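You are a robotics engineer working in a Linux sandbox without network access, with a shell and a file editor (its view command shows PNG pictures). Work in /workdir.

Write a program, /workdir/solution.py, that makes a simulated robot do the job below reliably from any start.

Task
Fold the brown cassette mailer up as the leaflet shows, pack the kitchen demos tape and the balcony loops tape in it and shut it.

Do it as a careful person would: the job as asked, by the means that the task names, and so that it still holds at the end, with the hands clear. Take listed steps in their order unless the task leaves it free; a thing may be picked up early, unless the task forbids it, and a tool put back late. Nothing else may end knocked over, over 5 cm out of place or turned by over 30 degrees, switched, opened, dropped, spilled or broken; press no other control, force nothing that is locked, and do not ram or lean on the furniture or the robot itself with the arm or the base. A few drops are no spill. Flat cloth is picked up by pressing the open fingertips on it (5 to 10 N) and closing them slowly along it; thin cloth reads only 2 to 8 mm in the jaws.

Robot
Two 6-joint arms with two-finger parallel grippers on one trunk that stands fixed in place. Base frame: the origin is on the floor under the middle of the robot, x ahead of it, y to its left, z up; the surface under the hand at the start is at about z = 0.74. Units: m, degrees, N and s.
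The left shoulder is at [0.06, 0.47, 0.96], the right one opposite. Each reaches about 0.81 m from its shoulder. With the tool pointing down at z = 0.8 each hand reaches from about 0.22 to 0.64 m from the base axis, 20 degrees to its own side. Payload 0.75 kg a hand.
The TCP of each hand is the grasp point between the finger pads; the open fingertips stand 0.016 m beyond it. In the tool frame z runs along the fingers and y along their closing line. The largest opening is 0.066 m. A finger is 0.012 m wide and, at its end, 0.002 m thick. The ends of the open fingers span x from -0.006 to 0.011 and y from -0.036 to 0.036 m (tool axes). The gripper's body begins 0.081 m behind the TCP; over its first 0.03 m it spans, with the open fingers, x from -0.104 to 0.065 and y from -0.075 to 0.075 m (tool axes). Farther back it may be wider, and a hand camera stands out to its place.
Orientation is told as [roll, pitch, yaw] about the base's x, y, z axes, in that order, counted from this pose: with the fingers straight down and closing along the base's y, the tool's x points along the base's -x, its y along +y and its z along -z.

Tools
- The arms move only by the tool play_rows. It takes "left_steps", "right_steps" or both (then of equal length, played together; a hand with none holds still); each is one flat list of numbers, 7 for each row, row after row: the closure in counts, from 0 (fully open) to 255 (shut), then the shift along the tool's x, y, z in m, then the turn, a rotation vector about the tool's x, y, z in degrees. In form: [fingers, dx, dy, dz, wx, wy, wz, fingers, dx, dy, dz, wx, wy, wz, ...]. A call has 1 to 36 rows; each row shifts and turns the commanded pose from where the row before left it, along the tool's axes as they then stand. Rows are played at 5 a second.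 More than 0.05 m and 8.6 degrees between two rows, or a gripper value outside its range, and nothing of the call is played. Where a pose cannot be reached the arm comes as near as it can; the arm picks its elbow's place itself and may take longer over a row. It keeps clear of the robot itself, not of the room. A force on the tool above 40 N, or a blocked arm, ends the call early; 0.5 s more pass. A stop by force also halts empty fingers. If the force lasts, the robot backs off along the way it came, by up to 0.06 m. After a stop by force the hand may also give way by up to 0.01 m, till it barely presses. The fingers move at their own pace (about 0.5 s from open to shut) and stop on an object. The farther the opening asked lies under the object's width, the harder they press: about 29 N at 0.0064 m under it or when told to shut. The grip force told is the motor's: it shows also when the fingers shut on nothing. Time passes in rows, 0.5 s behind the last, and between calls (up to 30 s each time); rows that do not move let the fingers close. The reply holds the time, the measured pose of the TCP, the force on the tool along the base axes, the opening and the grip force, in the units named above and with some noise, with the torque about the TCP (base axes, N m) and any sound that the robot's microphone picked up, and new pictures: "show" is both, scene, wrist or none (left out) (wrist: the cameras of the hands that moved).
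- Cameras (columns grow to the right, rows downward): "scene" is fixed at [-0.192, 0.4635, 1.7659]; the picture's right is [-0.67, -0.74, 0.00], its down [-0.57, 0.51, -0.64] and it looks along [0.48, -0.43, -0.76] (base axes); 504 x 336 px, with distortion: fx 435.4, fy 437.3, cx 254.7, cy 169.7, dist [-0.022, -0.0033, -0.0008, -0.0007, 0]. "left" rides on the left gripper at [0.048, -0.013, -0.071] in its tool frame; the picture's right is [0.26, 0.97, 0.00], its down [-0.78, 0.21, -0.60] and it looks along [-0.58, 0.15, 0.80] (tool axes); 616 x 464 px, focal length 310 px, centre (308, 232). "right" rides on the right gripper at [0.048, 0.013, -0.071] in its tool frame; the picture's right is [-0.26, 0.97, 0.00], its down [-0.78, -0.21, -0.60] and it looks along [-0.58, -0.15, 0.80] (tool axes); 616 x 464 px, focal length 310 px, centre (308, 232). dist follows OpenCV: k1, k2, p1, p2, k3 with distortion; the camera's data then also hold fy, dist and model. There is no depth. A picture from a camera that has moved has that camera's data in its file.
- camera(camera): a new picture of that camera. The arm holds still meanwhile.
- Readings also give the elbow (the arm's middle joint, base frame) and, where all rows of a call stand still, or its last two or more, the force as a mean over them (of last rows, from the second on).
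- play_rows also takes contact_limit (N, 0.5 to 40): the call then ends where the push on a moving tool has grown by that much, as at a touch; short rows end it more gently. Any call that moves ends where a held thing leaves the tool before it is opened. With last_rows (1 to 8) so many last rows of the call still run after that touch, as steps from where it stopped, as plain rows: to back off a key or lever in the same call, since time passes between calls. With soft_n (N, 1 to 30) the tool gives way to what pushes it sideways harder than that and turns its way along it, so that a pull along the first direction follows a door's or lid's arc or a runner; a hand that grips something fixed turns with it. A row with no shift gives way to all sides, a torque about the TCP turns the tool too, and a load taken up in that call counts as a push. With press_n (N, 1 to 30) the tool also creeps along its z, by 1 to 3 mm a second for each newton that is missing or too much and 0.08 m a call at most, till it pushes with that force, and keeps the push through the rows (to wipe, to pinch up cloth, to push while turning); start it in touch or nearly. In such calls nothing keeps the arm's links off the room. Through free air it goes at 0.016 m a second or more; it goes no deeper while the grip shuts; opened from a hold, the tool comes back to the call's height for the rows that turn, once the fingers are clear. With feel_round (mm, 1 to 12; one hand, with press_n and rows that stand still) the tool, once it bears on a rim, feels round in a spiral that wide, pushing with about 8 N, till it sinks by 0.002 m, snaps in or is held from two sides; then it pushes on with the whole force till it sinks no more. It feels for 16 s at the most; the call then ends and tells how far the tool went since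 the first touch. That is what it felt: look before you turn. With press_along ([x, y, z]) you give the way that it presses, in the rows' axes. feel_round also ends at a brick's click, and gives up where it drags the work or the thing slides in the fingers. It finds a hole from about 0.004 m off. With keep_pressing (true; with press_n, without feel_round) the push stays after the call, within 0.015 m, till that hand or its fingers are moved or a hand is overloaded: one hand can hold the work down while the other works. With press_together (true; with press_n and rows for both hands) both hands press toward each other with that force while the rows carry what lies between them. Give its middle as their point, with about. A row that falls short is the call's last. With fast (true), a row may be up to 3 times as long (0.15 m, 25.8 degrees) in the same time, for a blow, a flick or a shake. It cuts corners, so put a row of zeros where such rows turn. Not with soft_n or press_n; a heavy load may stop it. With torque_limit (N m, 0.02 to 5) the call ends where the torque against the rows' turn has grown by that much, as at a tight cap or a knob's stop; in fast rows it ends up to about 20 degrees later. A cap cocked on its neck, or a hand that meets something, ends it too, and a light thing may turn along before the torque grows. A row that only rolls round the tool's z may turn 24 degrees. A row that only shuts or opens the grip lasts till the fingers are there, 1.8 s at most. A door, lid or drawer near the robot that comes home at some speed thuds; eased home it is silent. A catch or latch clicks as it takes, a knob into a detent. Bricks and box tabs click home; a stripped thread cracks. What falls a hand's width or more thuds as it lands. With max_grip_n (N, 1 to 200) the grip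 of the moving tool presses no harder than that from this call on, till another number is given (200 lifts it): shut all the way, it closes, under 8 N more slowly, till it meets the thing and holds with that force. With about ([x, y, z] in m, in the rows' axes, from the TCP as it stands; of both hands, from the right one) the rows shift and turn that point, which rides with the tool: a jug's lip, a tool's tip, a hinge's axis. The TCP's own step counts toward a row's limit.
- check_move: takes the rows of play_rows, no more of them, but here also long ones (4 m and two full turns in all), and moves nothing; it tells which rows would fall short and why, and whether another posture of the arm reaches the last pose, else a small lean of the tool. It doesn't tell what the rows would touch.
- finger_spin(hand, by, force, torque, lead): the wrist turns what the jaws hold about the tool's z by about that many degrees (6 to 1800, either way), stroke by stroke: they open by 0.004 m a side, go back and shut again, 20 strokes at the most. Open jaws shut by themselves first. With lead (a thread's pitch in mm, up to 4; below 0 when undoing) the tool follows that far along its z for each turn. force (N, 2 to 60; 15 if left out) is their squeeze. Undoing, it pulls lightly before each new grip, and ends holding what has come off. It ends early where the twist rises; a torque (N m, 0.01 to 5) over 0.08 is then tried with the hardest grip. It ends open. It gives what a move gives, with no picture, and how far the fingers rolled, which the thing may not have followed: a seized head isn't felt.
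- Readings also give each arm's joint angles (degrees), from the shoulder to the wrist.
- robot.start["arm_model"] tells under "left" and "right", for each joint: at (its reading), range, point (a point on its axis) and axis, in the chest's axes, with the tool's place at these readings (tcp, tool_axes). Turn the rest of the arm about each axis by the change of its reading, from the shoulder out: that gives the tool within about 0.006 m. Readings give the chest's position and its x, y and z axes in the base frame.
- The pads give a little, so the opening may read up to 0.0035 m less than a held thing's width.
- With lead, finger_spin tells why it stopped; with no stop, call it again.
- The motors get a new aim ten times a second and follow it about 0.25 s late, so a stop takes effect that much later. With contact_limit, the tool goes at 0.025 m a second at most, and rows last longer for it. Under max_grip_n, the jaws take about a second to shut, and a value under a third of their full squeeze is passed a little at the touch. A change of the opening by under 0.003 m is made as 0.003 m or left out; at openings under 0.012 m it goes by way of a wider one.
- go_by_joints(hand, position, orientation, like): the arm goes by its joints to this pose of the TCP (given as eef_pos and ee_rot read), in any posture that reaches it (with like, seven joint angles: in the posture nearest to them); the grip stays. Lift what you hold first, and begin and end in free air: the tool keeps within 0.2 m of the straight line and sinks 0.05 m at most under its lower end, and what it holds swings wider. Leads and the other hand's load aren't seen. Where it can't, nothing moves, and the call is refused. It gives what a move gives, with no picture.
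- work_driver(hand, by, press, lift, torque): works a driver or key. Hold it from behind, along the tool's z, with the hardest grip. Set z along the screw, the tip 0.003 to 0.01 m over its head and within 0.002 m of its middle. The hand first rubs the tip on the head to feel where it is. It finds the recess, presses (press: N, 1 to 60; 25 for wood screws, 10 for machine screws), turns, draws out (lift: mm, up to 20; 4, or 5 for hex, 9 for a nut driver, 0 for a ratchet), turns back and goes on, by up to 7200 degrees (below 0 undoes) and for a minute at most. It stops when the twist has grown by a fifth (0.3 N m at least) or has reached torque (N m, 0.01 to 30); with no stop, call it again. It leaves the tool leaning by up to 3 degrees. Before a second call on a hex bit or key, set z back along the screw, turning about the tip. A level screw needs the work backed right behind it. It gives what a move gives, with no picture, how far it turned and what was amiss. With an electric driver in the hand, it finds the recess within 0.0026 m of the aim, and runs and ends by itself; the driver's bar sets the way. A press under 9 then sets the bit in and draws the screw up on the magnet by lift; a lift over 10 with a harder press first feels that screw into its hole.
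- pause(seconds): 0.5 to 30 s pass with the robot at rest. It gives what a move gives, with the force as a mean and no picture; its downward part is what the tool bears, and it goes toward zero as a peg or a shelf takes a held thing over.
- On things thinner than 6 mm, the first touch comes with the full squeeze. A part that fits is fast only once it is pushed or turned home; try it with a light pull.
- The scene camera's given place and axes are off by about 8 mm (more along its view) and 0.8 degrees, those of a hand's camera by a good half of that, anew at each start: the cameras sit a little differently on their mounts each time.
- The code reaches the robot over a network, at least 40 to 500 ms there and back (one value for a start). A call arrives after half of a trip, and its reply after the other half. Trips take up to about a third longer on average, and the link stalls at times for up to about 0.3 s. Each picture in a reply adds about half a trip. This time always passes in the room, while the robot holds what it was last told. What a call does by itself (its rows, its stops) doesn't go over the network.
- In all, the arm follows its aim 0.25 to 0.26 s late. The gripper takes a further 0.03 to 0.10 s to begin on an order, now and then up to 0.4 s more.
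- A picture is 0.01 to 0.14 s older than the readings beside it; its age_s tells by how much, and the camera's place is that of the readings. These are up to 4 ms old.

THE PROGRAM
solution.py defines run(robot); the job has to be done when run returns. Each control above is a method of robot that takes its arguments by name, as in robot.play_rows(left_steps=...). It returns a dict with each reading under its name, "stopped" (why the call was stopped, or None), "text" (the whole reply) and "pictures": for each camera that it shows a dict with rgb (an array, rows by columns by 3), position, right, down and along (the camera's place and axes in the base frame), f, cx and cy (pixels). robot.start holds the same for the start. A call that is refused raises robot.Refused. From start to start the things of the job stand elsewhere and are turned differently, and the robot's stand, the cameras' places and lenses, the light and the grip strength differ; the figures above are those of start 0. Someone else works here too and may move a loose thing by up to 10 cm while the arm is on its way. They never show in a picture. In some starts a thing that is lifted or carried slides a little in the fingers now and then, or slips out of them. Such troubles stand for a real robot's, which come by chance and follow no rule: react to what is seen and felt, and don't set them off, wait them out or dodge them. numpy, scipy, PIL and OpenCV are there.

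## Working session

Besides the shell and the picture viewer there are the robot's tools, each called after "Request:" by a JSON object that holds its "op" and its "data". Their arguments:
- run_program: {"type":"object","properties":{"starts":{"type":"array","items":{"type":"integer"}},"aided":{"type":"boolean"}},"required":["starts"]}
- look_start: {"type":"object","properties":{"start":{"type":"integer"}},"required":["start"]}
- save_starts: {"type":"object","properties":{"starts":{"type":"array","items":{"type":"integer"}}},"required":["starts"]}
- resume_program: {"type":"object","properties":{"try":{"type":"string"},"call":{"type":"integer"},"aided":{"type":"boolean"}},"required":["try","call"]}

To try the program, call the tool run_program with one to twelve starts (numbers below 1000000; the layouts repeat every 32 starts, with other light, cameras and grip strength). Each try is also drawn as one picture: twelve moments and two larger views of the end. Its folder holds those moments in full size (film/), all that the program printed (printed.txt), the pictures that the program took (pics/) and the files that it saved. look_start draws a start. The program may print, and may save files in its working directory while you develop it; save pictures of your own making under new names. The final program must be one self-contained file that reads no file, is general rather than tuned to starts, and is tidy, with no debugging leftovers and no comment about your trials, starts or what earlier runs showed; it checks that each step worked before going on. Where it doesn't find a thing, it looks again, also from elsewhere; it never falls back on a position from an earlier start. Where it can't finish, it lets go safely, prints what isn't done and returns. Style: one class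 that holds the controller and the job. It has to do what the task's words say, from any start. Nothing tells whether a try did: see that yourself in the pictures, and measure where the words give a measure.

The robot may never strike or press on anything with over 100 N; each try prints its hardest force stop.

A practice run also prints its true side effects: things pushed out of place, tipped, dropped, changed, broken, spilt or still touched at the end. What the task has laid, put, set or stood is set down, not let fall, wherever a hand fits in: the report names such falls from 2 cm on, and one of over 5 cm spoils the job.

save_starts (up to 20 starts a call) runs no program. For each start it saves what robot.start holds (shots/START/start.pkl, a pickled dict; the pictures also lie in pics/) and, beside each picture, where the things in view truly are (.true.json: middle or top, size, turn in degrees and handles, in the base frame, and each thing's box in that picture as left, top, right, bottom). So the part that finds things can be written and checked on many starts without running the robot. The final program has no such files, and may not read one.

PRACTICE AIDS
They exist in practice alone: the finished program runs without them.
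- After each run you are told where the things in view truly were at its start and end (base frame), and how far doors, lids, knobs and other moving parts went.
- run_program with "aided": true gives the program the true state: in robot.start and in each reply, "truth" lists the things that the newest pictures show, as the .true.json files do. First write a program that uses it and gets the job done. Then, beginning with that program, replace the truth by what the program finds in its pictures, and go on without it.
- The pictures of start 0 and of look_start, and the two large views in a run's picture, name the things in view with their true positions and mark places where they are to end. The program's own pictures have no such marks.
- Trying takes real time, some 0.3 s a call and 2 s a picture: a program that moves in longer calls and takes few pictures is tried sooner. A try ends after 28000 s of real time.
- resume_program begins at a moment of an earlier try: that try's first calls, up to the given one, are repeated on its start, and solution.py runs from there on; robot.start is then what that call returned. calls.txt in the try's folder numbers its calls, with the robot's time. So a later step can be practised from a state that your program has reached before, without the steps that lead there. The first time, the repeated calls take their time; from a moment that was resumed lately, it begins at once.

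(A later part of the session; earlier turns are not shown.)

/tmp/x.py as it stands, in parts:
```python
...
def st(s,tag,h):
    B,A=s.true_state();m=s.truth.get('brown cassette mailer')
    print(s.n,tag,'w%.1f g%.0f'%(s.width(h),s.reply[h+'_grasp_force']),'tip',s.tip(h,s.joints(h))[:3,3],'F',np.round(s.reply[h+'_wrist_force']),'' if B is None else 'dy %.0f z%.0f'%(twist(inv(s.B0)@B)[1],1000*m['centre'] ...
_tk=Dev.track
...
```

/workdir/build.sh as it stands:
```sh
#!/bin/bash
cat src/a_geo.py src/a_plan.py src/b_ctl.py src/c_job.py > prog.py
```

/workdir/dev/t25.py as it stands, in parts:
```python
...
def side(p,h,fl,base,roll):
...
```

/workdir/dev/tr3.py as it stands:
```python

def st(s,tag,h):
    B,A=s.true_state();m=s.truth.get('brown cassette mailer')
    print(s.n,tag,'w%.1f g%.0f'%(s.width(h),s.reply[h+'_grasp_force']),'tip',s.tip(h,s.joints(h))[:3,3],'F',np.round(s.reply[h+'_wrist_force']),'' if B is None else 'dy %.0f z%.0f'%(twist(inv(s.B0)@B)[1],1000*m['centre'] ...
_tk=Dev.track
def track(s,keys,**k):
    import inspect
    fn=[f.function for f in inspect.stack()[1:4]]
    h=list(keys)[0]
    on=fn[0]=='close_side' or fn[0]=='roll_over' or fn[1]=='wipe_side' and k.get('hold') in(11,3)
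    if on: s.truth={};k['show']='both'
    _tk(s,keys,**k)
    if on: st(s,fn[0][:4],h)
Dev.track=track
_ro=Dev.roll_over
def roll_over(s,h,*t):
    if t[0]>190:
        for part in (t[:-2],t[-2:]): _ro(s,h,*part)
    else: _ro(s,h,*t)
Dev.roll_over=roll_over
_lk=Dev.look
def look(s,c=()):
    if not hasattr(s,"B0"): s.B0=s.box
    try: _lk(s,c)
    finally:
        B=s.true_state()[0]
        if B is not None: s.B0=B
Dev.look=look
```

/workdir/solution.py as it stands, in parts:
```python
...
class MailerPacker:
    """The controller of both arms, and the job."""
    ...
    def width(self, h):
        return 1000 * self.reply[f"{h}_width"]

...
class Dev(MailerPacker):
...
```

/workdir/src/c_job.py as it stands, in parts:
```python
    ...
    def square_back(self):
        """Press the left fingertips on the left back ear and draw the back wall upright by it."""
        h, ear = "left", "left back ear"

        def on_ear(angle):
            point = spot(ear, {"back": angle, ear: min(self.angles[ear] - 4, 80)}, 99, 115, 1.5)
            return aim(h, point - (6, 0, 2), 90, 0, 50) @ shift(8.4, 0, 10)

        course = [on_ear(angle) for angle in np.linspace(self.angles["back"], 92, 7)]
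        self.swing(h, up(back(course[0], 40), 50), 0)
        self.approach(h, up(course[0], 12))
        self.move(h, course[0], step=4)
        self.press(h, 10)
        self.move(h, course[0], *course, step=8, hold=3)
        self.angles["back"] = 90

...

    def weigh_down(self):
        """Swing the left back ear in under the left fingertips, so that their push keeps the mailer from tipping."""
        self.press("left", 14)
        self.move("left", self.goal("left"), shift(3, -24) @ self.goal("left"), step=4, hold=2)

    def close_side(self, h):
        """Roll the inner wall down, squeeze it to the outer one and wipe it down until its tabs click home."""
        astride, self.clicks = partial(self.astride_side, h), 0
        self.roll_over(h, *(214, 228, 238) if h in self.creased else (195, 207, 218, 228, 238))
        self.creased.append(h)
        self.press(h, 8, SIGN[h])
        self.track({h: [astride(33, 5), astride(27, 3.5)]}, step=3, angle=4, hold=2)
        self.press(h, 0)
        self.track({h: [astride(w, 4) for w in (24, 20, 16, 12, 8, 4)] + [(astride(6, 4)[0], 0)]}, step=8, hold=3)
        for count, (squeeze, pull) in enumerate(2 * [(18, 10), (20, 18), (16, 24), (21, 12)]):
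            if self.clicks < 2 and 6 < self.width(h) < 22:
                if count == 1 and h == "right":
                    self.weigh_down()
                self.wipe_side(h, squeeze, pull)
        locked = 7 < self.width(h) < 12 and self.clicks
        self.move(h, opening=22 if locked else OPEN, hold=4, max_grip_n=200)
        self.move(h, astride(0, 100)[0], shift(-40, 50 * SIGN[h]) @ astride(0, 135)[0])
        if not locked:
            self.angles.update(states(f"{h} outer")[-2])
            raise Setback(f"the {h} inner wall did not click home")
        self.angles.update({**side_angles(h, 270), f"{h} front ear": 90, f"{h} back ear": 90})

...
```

```bash
cd /workdir; for d in runs/0[6-9]*_start* runs/10[0-5]*; do if [ -f $d/log.txt ] && grep -qE "^[0-9]+ roll.*ro=" $d/log.txt; then echo "$d $(grep -E '^ +inward = ' $d/solution.py | sed 's/.*totals, //' | cut -c1-60) $(grep -oE 'self.box @ shift\(y=[0-9]+\)' $d/solution.py)"; grep -E "^[0-9]+ (roll|clos).*ro=|click|Setback: the right inner" $d/log.txt | head -6 | sed -E 's/F \[[^]]*\]//; s/ g[0-9]+//; s/ (ba|fr)=.*//' | cut -c1-100 | tr '\n' '|' | sed -E 's/tip|ro=[0-9.]+|roll|clos| z[0-9]+//g; s/ +/ /g'; echo; fi; done 2>/dev/null | cut -c1-330; grep -n "inner\|top\|outer" src/a_geo.py | head -20
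```

```text
runs/067_start53  
Setback: the right inner wall did not e|311 _over w35.5 [ -9.1 -57.1 60.9] err [-3.2 13.4 36.8] [0.1 6.8 0.6] rt=51 ri=57 rb|312 e_side w34.3 [ -9. -57.3 60.5] err [-3. 14. 57.] [0.9 8.9 0.6] rt=50 ri=57 rbe=|
runs/077_start49  
258 _over w60.8 [ -7.6 -66.1 65.2] err [1.5 0.9 8.2] [-6.7 13.6 -2.3] rt=68 ri=12 rb|259 _over w36.1 [ -4.9 -66.6 36.3] err [ 1. 4. 12.2] [-7.4 10.5 -2.3] rt=49 ri=93|260 e_side w27.7 [ -5.5 -64.2 26.9] err [ 0.5 7.1 23.4] [-7.4 10.5 -2.3] rt=47 ri=1|261 e_side w12.3 [ -7.7 -79. 3.7] err [-1.7 2.8 -0.3] [-7.9 4.5 -1.3] rt=70 ri=
runs/085_start83  
291 ed w36.1 [ -3.9 -63.5 38.3] (array([16. , 5.2, -2.3]), 0.741) rt=41.8 ri=95.5| 298 heard click, click|
runs/086_start83  
289 ed w40.3 [ -4.6 -60.3 44.5] (array([17.8, 7.4, -1.3]), 0.741) rt=57.8 ri=66.8| 296 heard click, click|
runs/090_start83  self.box @ shift(y=5)
289 w60.8 [ -6.6 -65.7 63.8] dy 11 rt=69.5 ri=12.5|290 w48.4 [ -4.1 -59.8 37.8] dy 11 rt=86.4 ri=32.9|291 w40.9 [ -5.1 -64.4 21.4] dy 12 rt=82.2 ri=62.4|292 w27.4 [ -7.2 -72.3 1.3] dy 7 rt=84.7 ri=78.4|293 w8.7 [ -6. -82. 3.5] dy 4 rt=69.7 ri=110.4| 297 heard click, click|
runs/092_start59  self.box @ shift(y=5)
297 w60.8 [ -9.2 -64. 63.8] dy 25 rt=54.8 ri=7.9|298 w48.8 [ -6.4 -59. 36.8] dy 24 rt=90.2 ri=45.3|299 w41.3 [ -8.3 -63.5 20.8] dy 22 rt=91.1 ri=71.0|300 w25.7 [ -8.8 -73.2 2.4] dy 2 rt=90.8 ri=72.5|301 w8.2 [ -6.1 -83. 2.5] dy 0 rt=70.3 ri=109.8| held up 6.2 306 heard click, click|
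runs/092_start62  self.box @ shift(y=5)
290 w60.3 [ -3.9 -65.8 63.7] dy 9 rt=72.8 ri=13.5|291 w49.0 [ -1.4 -60.3 36.4] dy 9 rt=74.6 ri=48.8|292 w40.9 [ -2.9 -64.6 21. ] dy 9 rt=57.4 ri=88.4|293 w26.9 [ -6.5 -72.2 1.5] dy 9 rt=59.6 ri=107.3|294 w8.2 [ -5.4 -80.4 2.6] dy 4 rt=62.0 ri=117.7| 310 heard click, click|
runs/092_start63  self.box @ shift(y=5)
260 w60.6 [ -6. -66.5 65.2] dy 13 rt=69.4 ri=12.7|261 w49.3 [ -3.6 -60.3 37. ] dy 13 rt=78.6 ri=47.0|262 w40.0 [ -5. -65.7 21.1] dy 13 rt=68.5 ri=83.9|263 w26.6 [ -7.9 -72.3 2.2] dy 13 rt=72.7 ri=99.8|264 w8.4 [ -5.4 -82.3 2.7] dy 2 rt=69.6 ri=110.5| 274 heard click, click|
runs/092_start65  self.box @ shift(y=5)
272 w60.8 [ -6. -64.4 65.6] dy 12 rt=68.1 ri=12.6|273 w49.1 [ -3.5 -59.3 38.5] dy 12 rt=81.9 ri=40.1|274 w40.6 [ -4.5 -64.3 22. ] dy 12 rt=70.2 ri=78.0|275 w27.7 [ -7.9 -71.2 1.6] dy 12 rt=74.2 ri=96.1|276 w8.2 [ -6.7 -80.2 2.4] dy 4 rt=69.7 ri=110.4| 280 heard click, click|
runs/092_start66  self.box @ shift(y=5)
292 w60.7 [ -8. -65.1 64.1] dy 16 rt=69.4 ri=12.2|293 w49.5 [ -5.4 -60.4 38.5] dy 16 rt=82.3 ri=41.8|294 w40.3 [ -7.2 -65.5 19.6] dy 16 rt=74.1 ri=80.7|295 w26.7 [ -9.4 -72.7 4.4] dy 8 rt=74.5 ri=93.3|296 w8.3 [ -6.7 -82.9 3.3] dy 2 rt=69.7 ri=110.4| 300 heard click, click|
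runs/092_start67  self.box @ shift(y=5)
267 w62.9 [ -7.5 -65.2 64.1] dy 16 rt=59.0 ri=13.1|268 w49.1 [ -4.2 -60.8 35.8] dy 16 rt=95.5 ri=33.1|269 w41.4 [ -4.7 -64.7 20.7] dy 16 rt=95.2 ri=59.5|271 w26.6 [ -6.1 -73.1 2.8] dy 2 rt=87.3 ri=76.2|272 w8.4 [ -6.1 -82.8 4.2] dy 0 rt=71.5 ri=108.6| 276 heard click, click|
runs/092_start68  self.box @ shift(y=5)
269 w60.5 [ -7.1 -65.6 65.1] dy 11 rt=73.0 ri=13.3|270 w49.0 [ -4.4 -60.2 38.9] dy 11 rt=69.5 ri=55.0|271 w40.9 [ -6.2 -62.1 25.9] dy 11 rt=50.8 ri=92.7|273 w25.9 [ -6.3 -71.6 5.3] dy 6 rt=62.5 ri=102.8|274 w8.8 [ -5.4 -81.1 6.1] dy 1 rt=68.9 ri=111.2| 302 heard click, click|
runs/094_start68  self.box @ shift(y=5)
269 w63.0 [ -6.9 -53.5 63.1] dy 8 rt=73.6 ri=14.2|270 w49.7 [ -5.2 -55.3 35.6] dy 10 rt=92.6 ri=27.3|271 w40.9 [ -6.4 -63.6 21.6] dy 10 rt=97.7 ri=47.9|272 w28.0 [ -8.6 -70.7 4.7] dy 3 rt=97.7 ri=62.9|273 w8.8 [ -7.3 -81.5 4.3] dy 1 rt=69.9 ri=110.2| 283 heard click, click|
runs/095_start62 (95, 138, 180, 207, 238), (0, 8, 12, 8, 0)) * (h == "right") self.box @ shift(y=5)
290 w63.0 [ -4.4 -55.4 62.6] dy 7 rt=72.2 ri=14.2|291 w49.7 [ -1.7 -56.1 34.3] dy 10 rt=84.6 ri=35.6|292 w41.8 [ -3.3 -64.8 19.6] dy 10 rt=97.9 ri=47.6|293 w27.9 [ -6.2 -71.4 1.6] dy 4 rt=96.9 ri=63.7|294 w8.7 [ -5. -80.7 2.4] dy 4 rt=69.8 ri=110.2| 304 heard click, click|
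runs/096_start69 (95, 138, 180, 207, 238), (0, 8, 12, 8, 0)) * (h == "right") self.box @ shift(y=5)
284 w62.9 [ -5.9 -54.6 62. ] dy 5 rt=69.9 ri=13.2|285 w48.9 [ -2.6 -55. 35.3] dy 11 rt=75.3 ri=46.6|286 w40.0 [ -4.9 -63. 19.9] dy 11 rt=75.4 ri=73.4|287 w26.7 [ -6.8 -70.5 2. ] dy 11 rt=74.7 ri=94.6|288 w8.1 [ -6.4 -80.1 2.6] dy 3 rt=68.5 ri=111.5| 304 heard click, click|
runs/096_start70 (95, 138, 180, 207, 238), (0, 8, 12, 8, 0)) * (h == "right") self.box @ shift(y=5)
277 w60.7 [ -5.5 -53.7 62.1] dy 1 rt=69.9 ri=13.1|278 w49.5 [ -2.8 -54.6 35.7] dy 10 rt=71.9 ri=48.6|279 w40.0 [ -4.7 -62. 21.8] dy 10 rt=72.7 ri=72.7|280 w26.9 [ -6.6 -70.6 2. ] dy 10 rt=73.5 ri=95.0|281 w8.3 [ -6.5 -79.8 2.3] dy 3 rt=69.3 ri=110.7| 309 heard click, click|
runs/096_start73 (95, 138, 180, 207, 238), (0, 8, 12, 8, 0)) * (h == "right") self.box @ shift(y=5)
304 w62.6 [ -6.5 -52.5 63.2] dy 11 rt=68.6 ri=13.1|305 w49.3 [ -4.1 -54. 35.6] dy 11 rt=77.1 ri=45.3|306 w39.8 [ -4.9 -61.8 21.3] dy 11 rt=87.9 ri=59.6|307 w26.5 [ -6.6 -70.4 3.3] dy 3 rt=93.0 ri=69.1|308 w8.8 [ -4.9 -79.9 4. ] dy 3 rt=69.5 ri=110.6| 318 heard click, click|
runs/096_start74 (95, 138, 180, 207, 238), (0, 8, 12, 8, 0)) * (h == "right") self.box @ shift(y=5)
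269 w63.2 [ -6.7 -55.7 60.5] dy 8 rt=70.0 ri=12.7|270 w49.5 [ -3.7 -55.6 35.1] dy 10 rt=72.2 ri=48.5|271 w39.4 [ -5. -64.5 19.5] dy 10 rt=72.5 ri=76.7|272 w27.3 [ -7. -70.9 2.5] dy 10 rt=73.2 ri=94.2|273 w8.6 [ -4.5 -80.5 2.6] dy 4 rt=69.2 ri=110.8| held up 1.5 314 heard click, click|
runs/096_start75 (95, 138, 180, 207, 238), (0, 8, 12, 8, 0)) * (h == "right") self.box @ shift(y=5)
271 w63.1 [ -7. -55. 60.7] dy 6 rt=67.8 ri=14.6|272 w49.0 [ -4. -55.4 34.6] dy 11 rt=70.5 ri=51.1|273 w41.7 [ -5.4 -65.2 18. ] dy 11 rt=71.5 ri=78.3|274 w27.4 [ -8.5 -71.7 2.2] dy 11 rt=72.0 ri=96.5|275 w8.3 [ -5.3 -81.5 2.2] dy 4 rt=69.2 ri=110.9| held up 1.3Setback: the right inner wall did not click home|
runs/096_start76 (95, 138, 180, 207, 238), (0, 8, 12, 8, 0)) * (h == "right") self.box @ shift(y=5)
331 w62.9 [ -5.4 -53.5 61.1] dy 14 rt=70.8 ri=13.0|332 w49.7 [ -3.4 -54.6 34.1] dy 14 rt=81.1 ri=41.9|333 w41.4 [ -5. -63.8 19.7] dy 14 rt=89.8 ri=59.2|335 w27.1 [ -6. -70.9 1.8] dy 6 rt=78.0 ri=84.0|336 w8.8 [ -4.4 -80.7 3.7] dy 5 rt=72.9 ri=107.3| 340 heard click, click|
runs/096_start77 (95, 138, 180, 207, 238), (0, 8, 12, 8, 0)) * (h == "right") self.box @ shift(y=5)
298 w62.7 [ -8. -55.2 60.3] dy 8 rt=71.9 ri=12.4|299 w49.1 [ -5. -54.5 33.8] dy 11 rt=74.4 ri=48.6|300 w39.3 [ -6.3 -63.5 19.5] dy 11 rt=74.4 ri=74.5|301 w27.6 [ -8.7 -70. 2.5] dy 11 rt=74.8 ri=92.5|302 w8.5 [ -7.2 -80.8 3.5] dy 4 rt=69.3 ri=110.8| 330 heard click, click|
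runs/096_start78 (95, 138, 180, 207, 238), (0, 8, 12, 8, 0)) * (h == "right") self.box @ shift(y=5)
264 w60.2 [ -7.7 -52.3 61.7] dy 25 rt=66.7 ri=9.4|265 w49.3 [ -5.2 -53.3 34.3] dy 24 rt=85.2 ri=45.7|266 w40.8 [ -6.2 -63.2 18.7] dy 22 rt=88.9 ri=73.2|268 w25.8 [ -6.2 -71.8 2.2] dy 4 rt=88.8 ri=75.0|269 w8.5 [ -3.2 -81.1 6.7] dy 2 rt=70.4 ri=109.8| 279 heard click, click|
runs/096_start79 (95, 138, 180, 207, 238), (0, 8, 12, 8, 0)) * (h == "right") self.box @ shift(y=5)
287 w60.5 [ -6.5 -53.3 61. ] dy 12 rt=70.0 ri=13.4|288 w48.3 [ -3.9 -55.8 33.5] dy 12 rt=78.5 ri=46.0|289 w40.5 [ -5.5 -64.9 19.6] dy 12 rt=81.4 ri=68.7|290 w27.3 [ -8.1 -71.1 2.2] dy 7 rt=83.5 ri=81.3|291 w8.4 [ -6.3 -79.9 3.4] dy 4 rt=69.6 ri=110.5| 295 heard click, click|
runs/096_start82 (95, 138, 180, 207, 238), (0, 8, 12, 8, 0)) * (h == "right") self.box @ shift(y=5)
269 w62.9 [ -6.3 -53.5 61.7] dy 10 rt=70.1 ri=12.4|270 w49.6 [ -3. -55.2 35.3] dy 11 rt=75.3 ri=46.1|271 w41.1 [ -3.5 -64.1 20.7] dy 13 rt=83.8 ri=66.0|272 w26.9 [ -6.7 -70.3 2.6] dy 5 rt=89.4 ri=73.0|273 w8.2 [ -5.5 -81.2 4.7] dy 3 rt=69.5 ri=110.6| 283 heard click, click|
runs/097_start75 (95, 138, 180, 207, 238), (0, 8, 12, 8, 0)) * (h == "right") self.box @ shift(y=5)
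270 w63.1 [ -6.5 -54.3 62.6] dy 2 rt=66.5 ri=14.8|271 w49.6 [ -3.9 -55.9 34.9] dy 10 rt=95.5 ri=21.6|272 w41.0 [ -5. -64.8 19.8] dy 11 rt=97.8 ri=47.7|274 w24.8 [ -6.1 -72.2 3.2] dy 5 rt=89.2 ri=74.8|275 w8.3 [ -4.8 -80.7 6.8] dy 4 rt=73.2 ri=107.0| 279 heard click, click|
runs/098_start75 (95, 138, 180, 207, 238), (0, 8, 12, 8, 0)) * (h == "right") self.box @ shift(y=5)
270 w60.4 [ -5.5 -67.1 63.1] dy 3 rt=68.3 ri=11.5|271 w48.5 [ -4.5 -65.7 34.8] dy 3 rt=93.9 ri=27.3|272 w39.8 [ -5.2 -67.6 19.1] dy 3 rt=95.3 ri=47.4|273 w28.1 [ -7.3 -72.8 1.8] dy 3 rt=95.9 ri=64.9|274 w8.3 [ -5.7 -81.2 2.8] dy 4 rt=69.8 ri=110.3| 284 heard click, click|
runs/099_start68 (95, 138, 180, 207, 238), (0, 8, 12, 8, 0)) * (h == "right") self.box @ shift(y=5)
269 w60.5 [ -7. -65.8 65.1] dy 9 rt=73.2 ri=13.4|270 w49.3 [ -4.1 -61.2 39.2] dy 9 rt=68.9 ri=54.9|271 w40.9 [ -5.9 -63. 26.9] dy 9 rt=48.6 ri=93.5|273 w26.9 [ -6.8 -73.3 2.7] dy 7 rt=63.7 ri=104.4|274 w8.0 [ -4.6 -82.4 5. ] dy 0 rt=69.2 ri=110.9| held up 9.4Setback: the right inner wall did not click home|
runs/100_start68 (95, 138, 180, 207, 238), (0, 8, 12, 8, 0)) * (h == "right") self.box @ shift(y=5)
269 w60.2 [ -7.1 -65.5 64.9] dy 9 rt=73.5 ri=13.4|270 w49.0 [ -4.4 -61.1 38.8] dy 9 rt=68.0 ri=56.3|271 w40.9 [ -5.4 -63.4 27.8] dy 9 rt=48.1 ri=93.9|273 w25.9 [ -6.5 -72.4 4.3] dy 3 rt=63.5 ri=99.9|274 w8.4 [ -4.7 -81.7 4.9] dy 1 rt=70.1 ri=110.0| 309 heard click, click|
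108:# for each N m of an outer load.
190:                ("outer", "base", 83.3, [(-54, 83.3), (54, 83.3), (54, 141.2), (-54, 141.2)]),
191:                ("top", f"{h} outer", 141.2, [(-49.5, 141.2), (49.5, 141.2), (49.5, 148.1), (-49.5, 148.1)]),
192:                ("inner", f"{h} top", 148.1, [(-49.5, 148.1), (49.5, 148.1), (47, 203), (-47, 203)]),
199:SIDE_PARTS = ("outer", "top", "inner")
222:    """Where a point of the flat blank lies at these angles; z = 0 is the panel's outer face."""
237:    """The angles that a crease may have come to; an outer wall's crease stands for its whole side."""
238:    if "outer" in name:
239:        return [{name.replace("outer", part): a for part, a in zip(SIDE_PARTS, state)} for state in SIDE_STATES]
423:                           information=result.jac.T @ result.jac / np.outer(slack, slack))
```

```bash
cd /workdir; for r in 097_start75 098_start75 099_start68 094_start68 095_start62; do echo "=== $r"; diff <(sed -n '/def under_side/,/def hold_side/p' runs/096_start75/solution.py) <(sed -n '/def under_side/,/def hold_side/p' runs/$r/solution.py); sed -n '/^FIRST/,$p' runs/$r/solution.py | diff - <(echo FIRST=4; cat dev/tr3.py) | head -20; done; sed -n 180,240p src/a_geo.py; cat runs/097_start75/log.txt | cut -c1-200 | head; cat dv.sh
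```

```text
=== 097_start75
115a116,129
>     def pin_floor(self):
>         """Move the left fingertips from the back ear to the floor, so that the mailer can neither tip nor slide."""
>         h, T = "left", aim("left", (-20, 28, 3.5), 90, 8, 33)
>         self.leave_box(h)
>         self.swing(h, shift(0, 50, 25) @ back(T, 70), 0)
>         self.move(h, back(T, 70), up(T, 6), step=15, hold=1)
>         self.move(h, T, step=2)
>         self.press(h, 15)
>         self.move(h, hold=2)
> 
>     def leave_box(self, h):
>         self.press(h, 0)
>         self.move(h, up(self.goal(h), 15), up(back(self.goal(h), 50), 50))
> 
125c139
<         for squeeze, pull in 2 * [(18, 10), (20, 18), (16, 24), (21, 12)]:
---
>         for count, (squeeze, pull) in enumerate(2 * [(18, 10), (20, 18), (16, 24), (21, 12)]):
126a141,142
>                 if count == 2 and h == "right":
>                     self.pin_floor()
150c166
<         self.seated.append(h)
---
>         self.seated.add(h)
173,174c189,190
<         self.press("left", 0)
<         self.move("left", up(self.goal("left"), 15), up(back(self.goal("left"), 50), 50))
---
>         self.leave_box("left")
>         self.stand_by("left")
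1,10d0
< FIRST=0
< _st=MailerPacker.stages
< Dev.stages=lambda s:list(_st(s))[FIRST:]
< def _sq(s):
<     MailerPacker.square_back(s);s.truth={};s.move('left',hold=1,show='scene');A=s.true_state()[1];print('  squared',*[f'{short(k)}={A[k]:.0f}' for k in('front','back','left back ear','left front ear') if k in A])
< Dev.square_back=_sq
< def _cs(s,h):
<     n=s.n;MailerPacker.close_side(s,h);print('  close_side calls',s.n-n)
< Dev.close_side=_cs
< RESUME=('096_start75',261);LOOKS=1;UNTIL=''
=== 098_start75
115a116,129
>     def pin_floor(self):
>         """Move the left fingertips from the back ear to the floor, so that the mailer can neither tip nor slide."""
>         h, T = "left", aim("left", (-20, 28, 3.5), 90, 8, 33)
>         self.leave_box(h)
>         self.swing(h, shift(0, 50, 25) @ back(T, 70), 0)
>         self.move(h, back(T, 70), up(T, 6), step=15, hold=1)
>         self.move(h, T, step=2)
>         self.press(h, 15)
>         self.move(h, hold=2)
> 
>     def leave_box(self, h):
>         self.press(h, 0)
>         self.move(h, up(self.goal(h), 15), up(back(self.goal(h), 50), 50))
> 
125c139
<         for squeeze, pull in 2 * [(18, 10), (20, 18), (16, 24), (21, 12)]:
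---
>         for count, (squeeze, pull) in enumerate(2 * [(18, 10), (20, 18), (16, 24), (21, 12)]):
126a141,142
>                 if count == 2 and h == "right":
>                     self.pin_floor()
150c166
<         self.seated.append(h)
---
>         self.seated.add(h)
173,174c189,190
<         self.press("left", 0)
<         self.move("left", up(self.goal("left"), 15), up(back(self.goal("left"), 50), 50))
---
>         self.leave_box("left")
>         self.stand_by("left")
177a194,196
> def under_side(s,h,total,*a,**k):
>     return shift(y=np.interp(total,OFFT,OFFY))@_us(s,h,total,*a,**k)
> Dev.under_side=under_side
1,11c1
< FIRST=0
< _st=MailerPacker.stages
< Dev.stages=lambda s:list(_st(s))[FIRST:]
< def _sq(s):
<     MailerPacker.square_back(s);s.truth={};s.move('left',hold=1,show='scene');A=s.true_state()[1];print('  squared',*[f'{short(k)}={A[k]:.0f}' for k in('front','back','left back ear','left front ear') if k in A])
< Dev.square_back=_sq
< def _cs(s,h):
<     n=s.n;MailerPacker.close_side(s,h);print('  close_side calls',s.n-n)
< Dev.close_side=_cs
< RESUME=('096_start75',261);LOOKS=1;UNTIL=''
< FIRST=4;OFFT=(95,138,180,207,238,270);OFFY=(0,-8,-14,-14,-3,0)
---
> FIRST=4
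40,43d29
< _us=MailerPacker.under_side
< def under_side(s,h,total,*a,**k):
<     return shift(y=np.interp(total,OFFT,OFFY))@_us(s,h,total,*a,**k)
< Dev.under_side=under_side
=== 099_start68
115a116,129
>     def pin_floor(self):
>         """Move the left fingertips from the back ear to the floor, so that the mailer can neither tip nor slide."""
>         h, T = "left", aim("left", (-20, 28, 3.5), 90, 8, 33)
>         self.leave_box(h)
>         self.swing(h, shift(0, 50, 25) @ back(T, 70), 0)
>         self.move(h, back(T, 70), up(T, 6), step=15, hold=1)
>         self.move(h, T, step=2)
>         self.press(h, 15)
>         self.move(h, hold=2)
> 
>     def leave_box(self, h):
>         self.press(h, 0)
>         self.move(h, up(self.goal(h), 15), up(back(self.goal(h), 50), 50))
> 
125c139
<         for squeeze, pull in 2 * [(18, 10), (20, 18), (16, 24), (21, 12)]:
---
>         for count, (squeeze, pull) in enumerate(2 * [(18, 10), (20, 18), (16, 24), (21, 12)]):
126a141,142
>                 if count == 2 and h == "right":
>                     self.pin_floor()
150c166
<         self.seated.append(h)
---
>         self.seated.add(h)
173,174c189,190
<         self.press("left", 0)
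<         self.move("left", up(self.goal("left"), 15), up(back(self.goal("left"), 50), 50))
---
>         self.leave_box("left")
>         self.stand_by("left")
177a194,201
> def under_side(s,h,total,*a,**k):
>     return shift(y=np.interp(total,OFFT,OFFY))@_us(s,h,total,*a,**k)
> Dev.under_side=under_side
> _w=MailerPacker.wipe_side
> def wipe_side(s,h,*a):
>     s.nw=getattr(s,'nw',0)+1
>     if s.nw>2: _w(s,h,*a)
> Dev.wipe_side=wipe_side
1,11c1
< FIRST=0
< _st=MailerPacker.stages
< Dev.stages=lambda s:list(_st(s))[FIRST:]
< def _sq(s):
<     MailerPacker.square_back(s);s.truth={};s.move('left',hold=1,show='scene');A=s.true_state()[1];print('  squared',*[f'{short(k)}={A[k]:.0f}' for k in('front','back','left back ear','left front ear') if k in A])
< Dev.square_back=_sq
< def _cs(s,h):
<     n=s.n;MailerPacker.close_side(s,h);print('  close_side calls',s.n-n)
< Dev.close_side=_cs
< RESUME=('092_start68',260);LOOKS=1;UNTIL=''
< FIRST=4;OFFT=(95,138,180,207,238,270);OFFY=(0,-8,-12,-10,-2,0)
---
> FIRST=4
40,48d29
< _us=MailerPacker.under_side
< def under_side(s,h,total,*a,**k):
<     return shift(y=np.interp(total,OFFT,OFFY))@_us(s,h,total,*a,**k)
< Dev.under_side=under_side
< _w=MailerPacker.wipe_side
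=== 094_start68
91,93c91,92
<         inward = np.interp(totals, (95, 138, 180, 207, 238), (0, 8, 12, 8, 0)) * (h == "right")
<         self.track({h: [(shift(y=y) @ self.under_side(h, total, w), w)
<                         for total, w, y in zip(totals, openings, inward)]}, step=5, angle=4, hold=1)
---
>         self.track({h: [(self.under_side(h, total, w), w) for total, w in zip(totals, openings)]},
>                    step=5, angle=4, hold=1)
125c124
<         for squeeze, pull in 2 * [(18, 10), (20, 18), (16, 24), (21, 12)]:
---
>         for squeeze, pull in ((18, 10), (20, 18), (16, 24), (21, 12), (14, 18)):
177a177,179
> def under_side(s,h,total,*a,**k):
>     return shift(y=np.interp(total,OFFT,OFFY))@_us(s,h,total,*a,**k)
> Dev.under_side=under_side
1,11c1
< FIRST=0
< _st=MailerPacker.stages
< Dev.stages=lambda s:list(_st(s))[FIRST:]
< def _sq(s):
<     MailerPacker.square_back(s);s.truth={};s.move('left',hold=1,show='scene');A=s.true_state()[1];print('  squared',*[f'{short(k)}={A[k]:.0f}' for k in('front','back','left back ear','left front ear') if k in A])
< Dev.square_back=_sq
< def _cs(s,h):
<     n=s.n;MailerPacker.close_side(s,h);print('  close_side calls',s.n-n)
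< Dev.close_side=_cs
< RESUME=('092_start68',260);LOOKS=1;UNTIL=''
< FIRST=4;OFFT=(95,138,180,207,238,270);OFFY=(0,8,12,8,0,0)
---
> FIRST=4
40,43d29
< _us=MailerPacker.under_side
< def under_side(s,h,total,*a,**k):
<     return shift(y=np.interp(total,OFFT,OFFY))@_us(s,h,total,*a,**k)
< Dev.under_side=under_side
=== 095_start62
1,10d0
< FIRST=0
< _st=MailerPacker.stages
< Dev.stages=lambda s:list(_st(s))[FIRST:]
< def _sq(s):
<     MailerPacker.square_back(s);s.truth={};s.move('left',hold=1,show='scene');A=s.true_state()[1];print('  squared',*[f'{short(k)}={A[k]:.0f}' for k in('front','back','left back ear','left front ear') if k in A])
< Dev.square_back=_sq
< def _cs(s,h):
<     n=s.n;MailerPacker.close_side(s,h);print('  close_side calls',s.n-n)
< Dev.close_side=_cs
< RESUME=('092_start62',279);LOOKS=1;UNTIL=''
        "front": ("base", (-52.5, 0), (0, 1), [(-52.5, 80), (-110, 80), (-110, -80), (-52.5, -80)]),
        "back": ("base", (52.5, 0), (0, -1), [(52.5, -80), (110.5, -80), (110.5, 80), (52.5, 80)]),
        "lid": ("back", (110.5, 0), (0, -1), [(110.5, -72), (212, -72), (212, 72), (110.5, 72)]),
        "flap": ("lid", (212, 0), (0, -1), [(x, -y) for x, y in round_end] + round_end[::-1])}
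    ear = [(55.5, 80), (108.5, 80), (106.5, 103), (92.5, 126.8), (58.5, 126.8), (55.5, 122)]
    wing = [(112.5, 72), (204, 72), (188.3, 120), (157, 120), (139.3, 109.8), (125.3, 97.5), (115.5, 84)]
    for h, s in SIGN.items():
        for name, parent, crease, outline in (
                ("front ear", "front", 80, [(-x, y) for x, y in ear]),
                ("back ear", "back", 80, ear),
                ("outer", "base", 83.3, [(-54, 83.3), (54, 83.3), (54, 141.2), (-54, 141.2)]),
                ("top", f"{h} outer", 141.2, [(-49.5, 141.2), (49.5, 141.2), (49.5, 148.1), (-49.5, 148.1)]),
                ("inner", f"{h} top", 148.1, [(-49.5, 148.1), (49.5, 148.1), (47, 203), (-47, 203)]),
                ("wing", "lid", 72, wing)):
            panels[f"{h} {name}"] = (parent, (0, s * crease), (s, 0), [(x, s * y) for x, y in outline])
    return panels


PANELS = blank()
SIDE_PARTS = ("outer", "top", "inner")
# The angles that a side's three creases take on as it is pushed up and rolled over.
ROLLING = np.array([[0, 0, 0], [30, 7, 6], [55, 11, 9], [78, 18, 13], [90, 32, 16], [90, 68, 22], [90, 85, 32],
                    [90, 90, 48], [90, 90, 70], [90, 90, 90]])
# The angles at which a side comes to rest: flat, lifted, raised, sprung back from rolling, and locked.
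SIDE_STATES = [(0, 0, 0), (10, 1, 0), (30, 6, 2), (51, 30, 2), (51, 30, 30), (51, 47, 35), (46, 41, 70), (90, 90, 90)]
TRAY = [name for name in PANELS if name not in ("base", "lid", "flap", "left wing", "right wing")]
WALLS_UP = {"front": 90, "back": 90}


def folded(angles):
    """Where each panel lies at these crease angles, as a move from its place in the flat blank."""
    frames = {"base": np.eye(4)}
    for name, (parent, point, axis, _) in PANELS.items():
        if parent:
            angle = angles.get(name, 0)
            frames[name] = frames[parent]
            if angle:
                frames[name] = frames[name] @ turn(axis[0] * angle, axis[1] * angle, about=(*point, CARD / 2))
    return frames


def spot(panel, angles, x, y, z=0):
    """Where a point of the flat blank lies at these angles; z = 0 is the panel's outer face."""
    return (folded(angles)[panel] @ [x, y, z, 1])[:3]


def clamp(panel, angles, x, y, heading, face):
    """A grip on both faces of a panel, the fingers pointing along heading in the flat blank."""
    along, closing = np.array([cos(heading), sin(heading), 0]), np.array([0, 0, face])
    return folded(angles)[panel] @ pose((x, y, CARD / 2), np.c_[np.cross(closing, along), closing, along])


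def side_angles(h, total):
    return {f"{h} {part}": np.interp(total, ROLLING.sum(1), ROLLING[:, i]) for i, part in enumerate(SIDE_PARTS)}


def states(name):
    """The angles that a crease may have come to; an outer wall's crease stands for its whole side."""
    if "outer" in name:
        return [{name.replace("outer", part): a for part, a in zip(SIDE_PARTS, state)} for state in SIDE_STATES]
    return [{name: angle} for angle in ([*range(-12, 77, 4), 90] if name == "lid" else range(0, 121, 4))]
  squared fr=85 ba=92 lbe=74 lfe=91
270 roll w63.1 g0 tip [ -6.5 -54.3  62.6] F [-2. -6.  3.] dy 2 z1 ro=90.3 rt=66.5 ri=14.8 fr=84.4
271 roll w49.6 g0 tip [ -3.9 -55.9  34.9] F [-5. -9.  3.] dy 10 z0 ro=90.4 rt=95.5 ri=21.6 ba=90.6 fr=84.9
272 roll w41.0 g0 tip [ -5.  -64.8  19.8] F [-3. -9.  3.] dy 11 z0 ro=90.3 rt=97.8 ri=47.7 ba=90.0 fr=85.5
  273 STOP stopped in row 6 (right hand): the held thing left the tool; the commanded pose 
274 clos w24.8 g2 tip [ -6.1 -72.2   3.2] F [0. 2. 1.] dy 5 z1 ro=88.9 rt=89.2 ri=74.8 ba=88.7 fr=85.8
275 clos w8.3 g20 tip [ -4.8 -80.7   6.8] F [-0. -1.  0.] dy 4 z4 ro=89.8 rt=73.2 ri=107.0 ba=87.4 fr=85.7
278 move w8.3 g22 tip [ -4.2 -77.6  41.5] F [ 1.  4. -1.] dy 7 z3 ro=90.0 rt=69.6 ri=110.5 ba=86.9 fr=85.7
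  279 heard click, click
279 move w8.8 g16 tip [ -7.  -84.6  10.2] F [ 4. 11. 19.] dy 1 z2 ro=89.6 rt=82.6 ri=97.9 ba=87.4 fr=87.4
#!/bin/bash
# dv.sh RESUME LOOKS UNTIL
./build.sh; (cat prog.py dev/hook.py; echo "RESUME=${1:-None};LOOKS=${2:-999};UNTIL='${3}'"; [ -n "$4" ] && cat $4) > solution.py; python3 -c "import solution"
```

```bash
cd /workdir; sed -n '259,277p' runs/096_start75/calls.txt | cut -c1-200; echo; sed -n '259,277p' runs/097_start75/calls.txt | cut -c1-200; grep -A8 "^261" runs/096_start75/log.txt | cut -c1-200; cat dev/hook.py | head -90
```

```text
259 759.4 s play_rows
260 760.4 s play_rows
261 761.5 s play_rows
262 765.5 s play_rows
263 771.7 s play_rows
264 773.1 s play_rows
265 774.1 s play_rows
266 775.5 s play_rows
267 778.3 s play_rows
268 779.4 s play_rows
269 784.6 s play_rows
270 786.4 s play_rows
271 792.6 s play_rows
272 795.0 s play_rows
273 796.7 s play_rows
274 798.9 s play_rows
275 801.6 s play_rows
276 803.4 s play_rows
277 804.9 s play_rows

259 759.4 s play_rows
260 760.4 s play_rows
261 761.5 s play_rows
262 764.8 s play_rows
263 771.0 s play_rows
264 772.5 s play_rows
265 773.9 s play_rows
266 776.7 s play_rows
267 777.7 s play_rows
268 782.9 s play_rows
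269 784.7 s play_rows
270 790.9 s play_rows
271 793.3 s play_rows
272 795.0 s play_rows
273 797.1 s play_rows
274 798.1 s play_rows
275 800.9 s play_rows
276 802.4 s play_rows
277 803.4 s play_rows
261 t762 box 339,126,-5 e[-0.2 -0.   0.3] q0.85 c1 fr=86/85 ba=62/62 lfe=78/91 lo=0/10 ro=51/51 rt=27/28 ri=2/1
  squared fr=85 ba=92 lbe=76 lfe=91
271 roll w63.1 g0 tip [ -7.  -55.   60.7] F [-2. -8.  2.] dy 6 z0 ro=90.2 rt=67.8 ri=14.6 fr=84.4
272 roll w49.0 g0 tip [ -4.  -55.4  34.6] F [ -4. -10.   2.] dy 11 z0 ro=89.8 rt=70.5 ri=51.1 fr=84.4
273 roll w41.7 g0 tip [ -5.4 -65.2  18. ] F [ -5. -10.   3.] dy 11 z0 ro=89.6 rt=71.5 ri=78.3 ba=91.4 fr=84.4
274 clos w27.4 g1 tip [ -8.5 -71.7   2.2] F [4. 9. 1.] dy 11 z0 ro=89.0 rt=72.0 ri=96.5 ba=91.5 fr=84.4
275 clos w8.3 g20 tip [ -5.3 -81.5   2.2] F [2. 6. 0.] dy 4 z1 ro=90.0 rt=69.2 ri=110.9 fr=84.4
278 move w11.2 g16 tip [ -5.  -81.7  35.7] F [0. 1. 0.] dy 0 z19 ro=89.9 rt=67.5 ri=111.2 fr=84.4
279 move w8.3 g19 tip [-10.  -93.5   1.8] F [ 0.  4. 28.] dy -8 z0 ro=90.0 rt=70.2 ri=109.9 fr=84.4


# ================= development hook
import pickle, time
np.set_printoptions(precision=1, suppress=True, linewidth=200)
NAMES={'front wall':'front','back wall':'back','lid':'lid','tuck flap':'flap',**{f'{s} {n}':f'{s} {k}' for s in SIGN for n,k in(('front ear','front ear'),('back ear','back ear'),('outer wall','outer'),('wall top','top'),('inner wall','inner'),('lid wing','wing'))}}
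def short(n): return ''.join(w[0] for w in n.split()) if ' ' in n else n[:2]
class Stop(Exception): pass
class Dev(MailerPacker):
    def __init__(s,robot):
        s.n=0;s.seen=[];s.truth={};s.skip=0;s.looks=0
        if RESUME:
            s.__dict__.update(pickle.load(open(f'/workdir/runs/{RESUME[0]}/s{RESUME[1]}.pkl','rb')));s.robot=robot;s.reply={**s.reply,**robot.start};s.clicks=0;s.creased=getattr(s,'creased',[]);s.slots=getattr(s,'slots',{});s.fallen=getattr(s,'fallen',[]);s.seated=set(s.seated);s.skip=1;s.looks=0
        else: super().__init__(robot)
    def call(s,tool,**a):
        s.n+=1;super().call(tool,**a)
        if s.reply.get('stopped'): print(' ',s.n,'STOP',s.reply['stopped'][:80])
        if s.reply.get('heard'): print(' ',s.n,'heard',s.reply['heard'])
        for t in s.reply.get('truth',[]): s.truth[t['name']]=t
    def view(s,h,picture=None):
        v=super().view(h,picture);p=picture or s.reply['pictures'][h]
        s.seen.append(dict(n=s.n,hand=h,joints=v.joints,opening=v.opening,focal=v.focal,centre=v.centre,camera=v.camera,png=cv2.imencode('.png',p['rgb'])[1]));return v
    def mark(s):
        pickle.dump({k:({x:y for x,y in v.items() if x!='pictures'} if k=='reply' else v) for k,v in s.__dict__.items() if k not in('robot','seen','views')},open(f's{s.n}.pkl','wb'))
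    def true_state(s):
        m=s.truth.get('brown cassette mailer')
        return (place(1000*m['centre'][0],1000*m['centre'][1],m['yaw']+90) if m else None),{NAMES[n[22:]]:t['now'] for n,t in s.truth.items() if n[22:] in NAMES}
    def calibrate(s):
        if not RESUME: super().calibrate()
    def adjust(s,views):
        prior=pickle.dumps((s.box,s.arms));t=time.process_time();ok=super().adjust(views)
        pickle.dump((prior,s.seen[-len(views):],s.true_state()),open(f'cal{s.n}.pkl','wb'))
        print(s.n,'CAL',ok,'good',[sum(hasattr(v,'seen') and v.hand==h for v in views) for h in SIGN],'cpu %.0f'%(time.process_time()-t),*[np.degrees(a.zero) for a in s.arms.values()]);return ok
    def locate(s,views,changed):
        t=time.process_time();fit=super().locate(views,changed);s.fit=(fit.quality,fit.hits,time.process_time()-t)
        pickle.dump((s.box,dict(s.angles),changed,s.seen[-len(views):],s.true_state(),list(s.packed)),open(f'look{s.n}.pkl','wb'));return fit
    def look(s,changed=()):
        if s.skip:
            s.skip=0;s.views=[s.view(h) for h in SIGN if FIRST in(6,7,0)];return
        s.truth={};super().look(changed);B,A=s.true_state()
        print(f"{s.n} t{s.reply['clock']:.0f} box {s.box[0,3]:.0f},{s.box[1,3]:.0f},{yaw_of(s.box):.0f}",'' if B is None else f'e{twist(inv(B)@s.box)[[0,1,5]]}',f'q{s.fit[0]:.2f} c{s.fit[2]:.0f}',
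              ' '.join(f"{short(k)}={v:.0f}"+(f"/{A[k]:.0f}" if k in A else '') for k,v in s.angles.items() if k in changed or 'outer' in str(changed) and k.startswith(changed[-1][:4]) and k[-3:] in('top','ner') or abs(v-A.get(k,v))>5))
        s.mark();s.looks+=1
        if s.looks>=LOOKS: raise Stop
    def find_tape(s,name):
        k=len(s.seen);s.truth={};T,ok=super().find_tape(name);t=s.truth.get(name);pickle.dump((name,s.seen[k:],t),open(f'tape{s.n}.pkl','wb'))
        print(' ',s.n,name,T[:2,3],'%.1f'%yaw_of(T),ok,t and (t['centre'],t['yaw']+90));return T,ok
    def centre_tape(s,name,offset,top):
        t=s.truth.get(name);B=s.true_state()[0];print('  centre',offset,t and ((inv(B)@[*np.array(t['centre'])*1000,1])[:3],t['yaw']-yaw_of(B),t['tilt']),colour_patch(s.views,TAPES[name],s.box@shift(z=top),(52,76),TAPE[::2])[1]);super().centre_tape(name,offset,top)
        t=s.truth.get(name)
    def pack_tape(s):
        if s.packed: s.where(s.packed[-1])
        super().pack_tape()
    def crease_flap(s): s.where(s.packed[-1]);super().crease_flap()
    def where(s,name):
        t=s.truth.get(name);B=s.true_state()[0];top=3+17*len(s.packed);P,e=colour_patch(s.views,TAPES[name],s.box@shift(z=top),(52,76),TAPE[::2]);print('  lies',P[:2,3],'%.0f'%yaw_of(P),e,t and B is not None and (inv(B)@[*np.array(t['centre'])*1000,1])[:3])
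    def held_up(s,h):
        d=super().held_up(h);print('  held up %.1f'%d,end='');return d
    def succeeds(s,*a):
        ok=super().succeeds(*a);s.bad=getattr(s,'bad',0)+(not ok)
        if s.bad>5: s.look(a[1] if len(a)>1 else ());raise Stop
        return ok
    def attain(s,done,step,changed):
        if UNTIL and getattr(step,'func',step).__name__==UNTIL: raise Stop
        super().attain(done,step,changed)
def run(robot):
    import contextlib
    with open('log.txt','w',buffering=1) as f,contextlib.redirect_stdout(f):
        try: Dev(robot).run()
        except Stop: print('stopped by hook')
    L=open('log.txt').read().splitlines();print(sum('Setback' in l for l in L),'setbacks;',L[-1][:100])
FIRST=0
_st=MailerPacker.stages
Dev.stages=lambda s:list(_st(s))[FIRST:]
def _sq(s):
    MailerPacker.square_back(s);s.truth={};s.move('left',hold=1,show='scene');A=s.true_state()[1];print('  squared',*[f'{short(k)}={A[k]:.0f}' for k in('front','back','left back ear','left front ear') if k in A])
Dev.square_back=_sq
def _cs(s,h):
    n=s.n;MailerPacker.close_side(s,h);print('  close_side calls',s.n-n)
Dev.close_side=_cs
```

```bash
cd /workdir; cp -r src /tmp/src_1230; python3 - <<'E'
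import re
p='src/c_job.py';s=open(p).read()
s=s.replace('''"""Press the left fingertips on the left back ear and draw the back wall upright by it."""''','''"""Draw the back wall up by its left ear, just short of upright, where it cannot rub on the rolling side."""''')
s=s.replace('np.linspace(self.angles["back"], 92, 7)','np.linspace(self.angles["back"], 88, 7)')
a=s.index('    def weigh_down(self):');b=s.index('    def close_side(self, h):')
s=s[:a]+s[b:]
s=s.replace('''        for count, (squeeze, pull) in enumerate(2 * [(18, 10), (20, 18), (16, 24), (21, 12)]):
            if self.clicks < 2 and 6 < self.width(h) < 22:
                if count == 1 and h == "right":
                    self.weigh_down()
''','''        for squeeze, pull in 2 * [(18, 10), (20, 18), (16, 24), (21, 12)]:
            if self.clicks < 2 and 6 < self.width(h) < 22:
''')
open(p,'w').write(s)
E
(cat dev/tr3.py; cat <<'E'
def succeeds(s,*a):
    ok=MailerPacker.succeeds(s,*a)
    if not ok and s.creased: raise Stop
    return ok
Dev.succeeds=succeeds
def fold_left_side(s): raise Stop
Dev.fold_left_side=fold_left_side
E
) > /tmp/x.py; ./dv.sh None 60 "" /tmp/x.py; sed -i 's/ba=91.4//' /dev/null; sed -i 's/if k in A))$/if k in A))/' solution.py
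```

```text
sed: couldn't edit /dev/null: not a regular file
```

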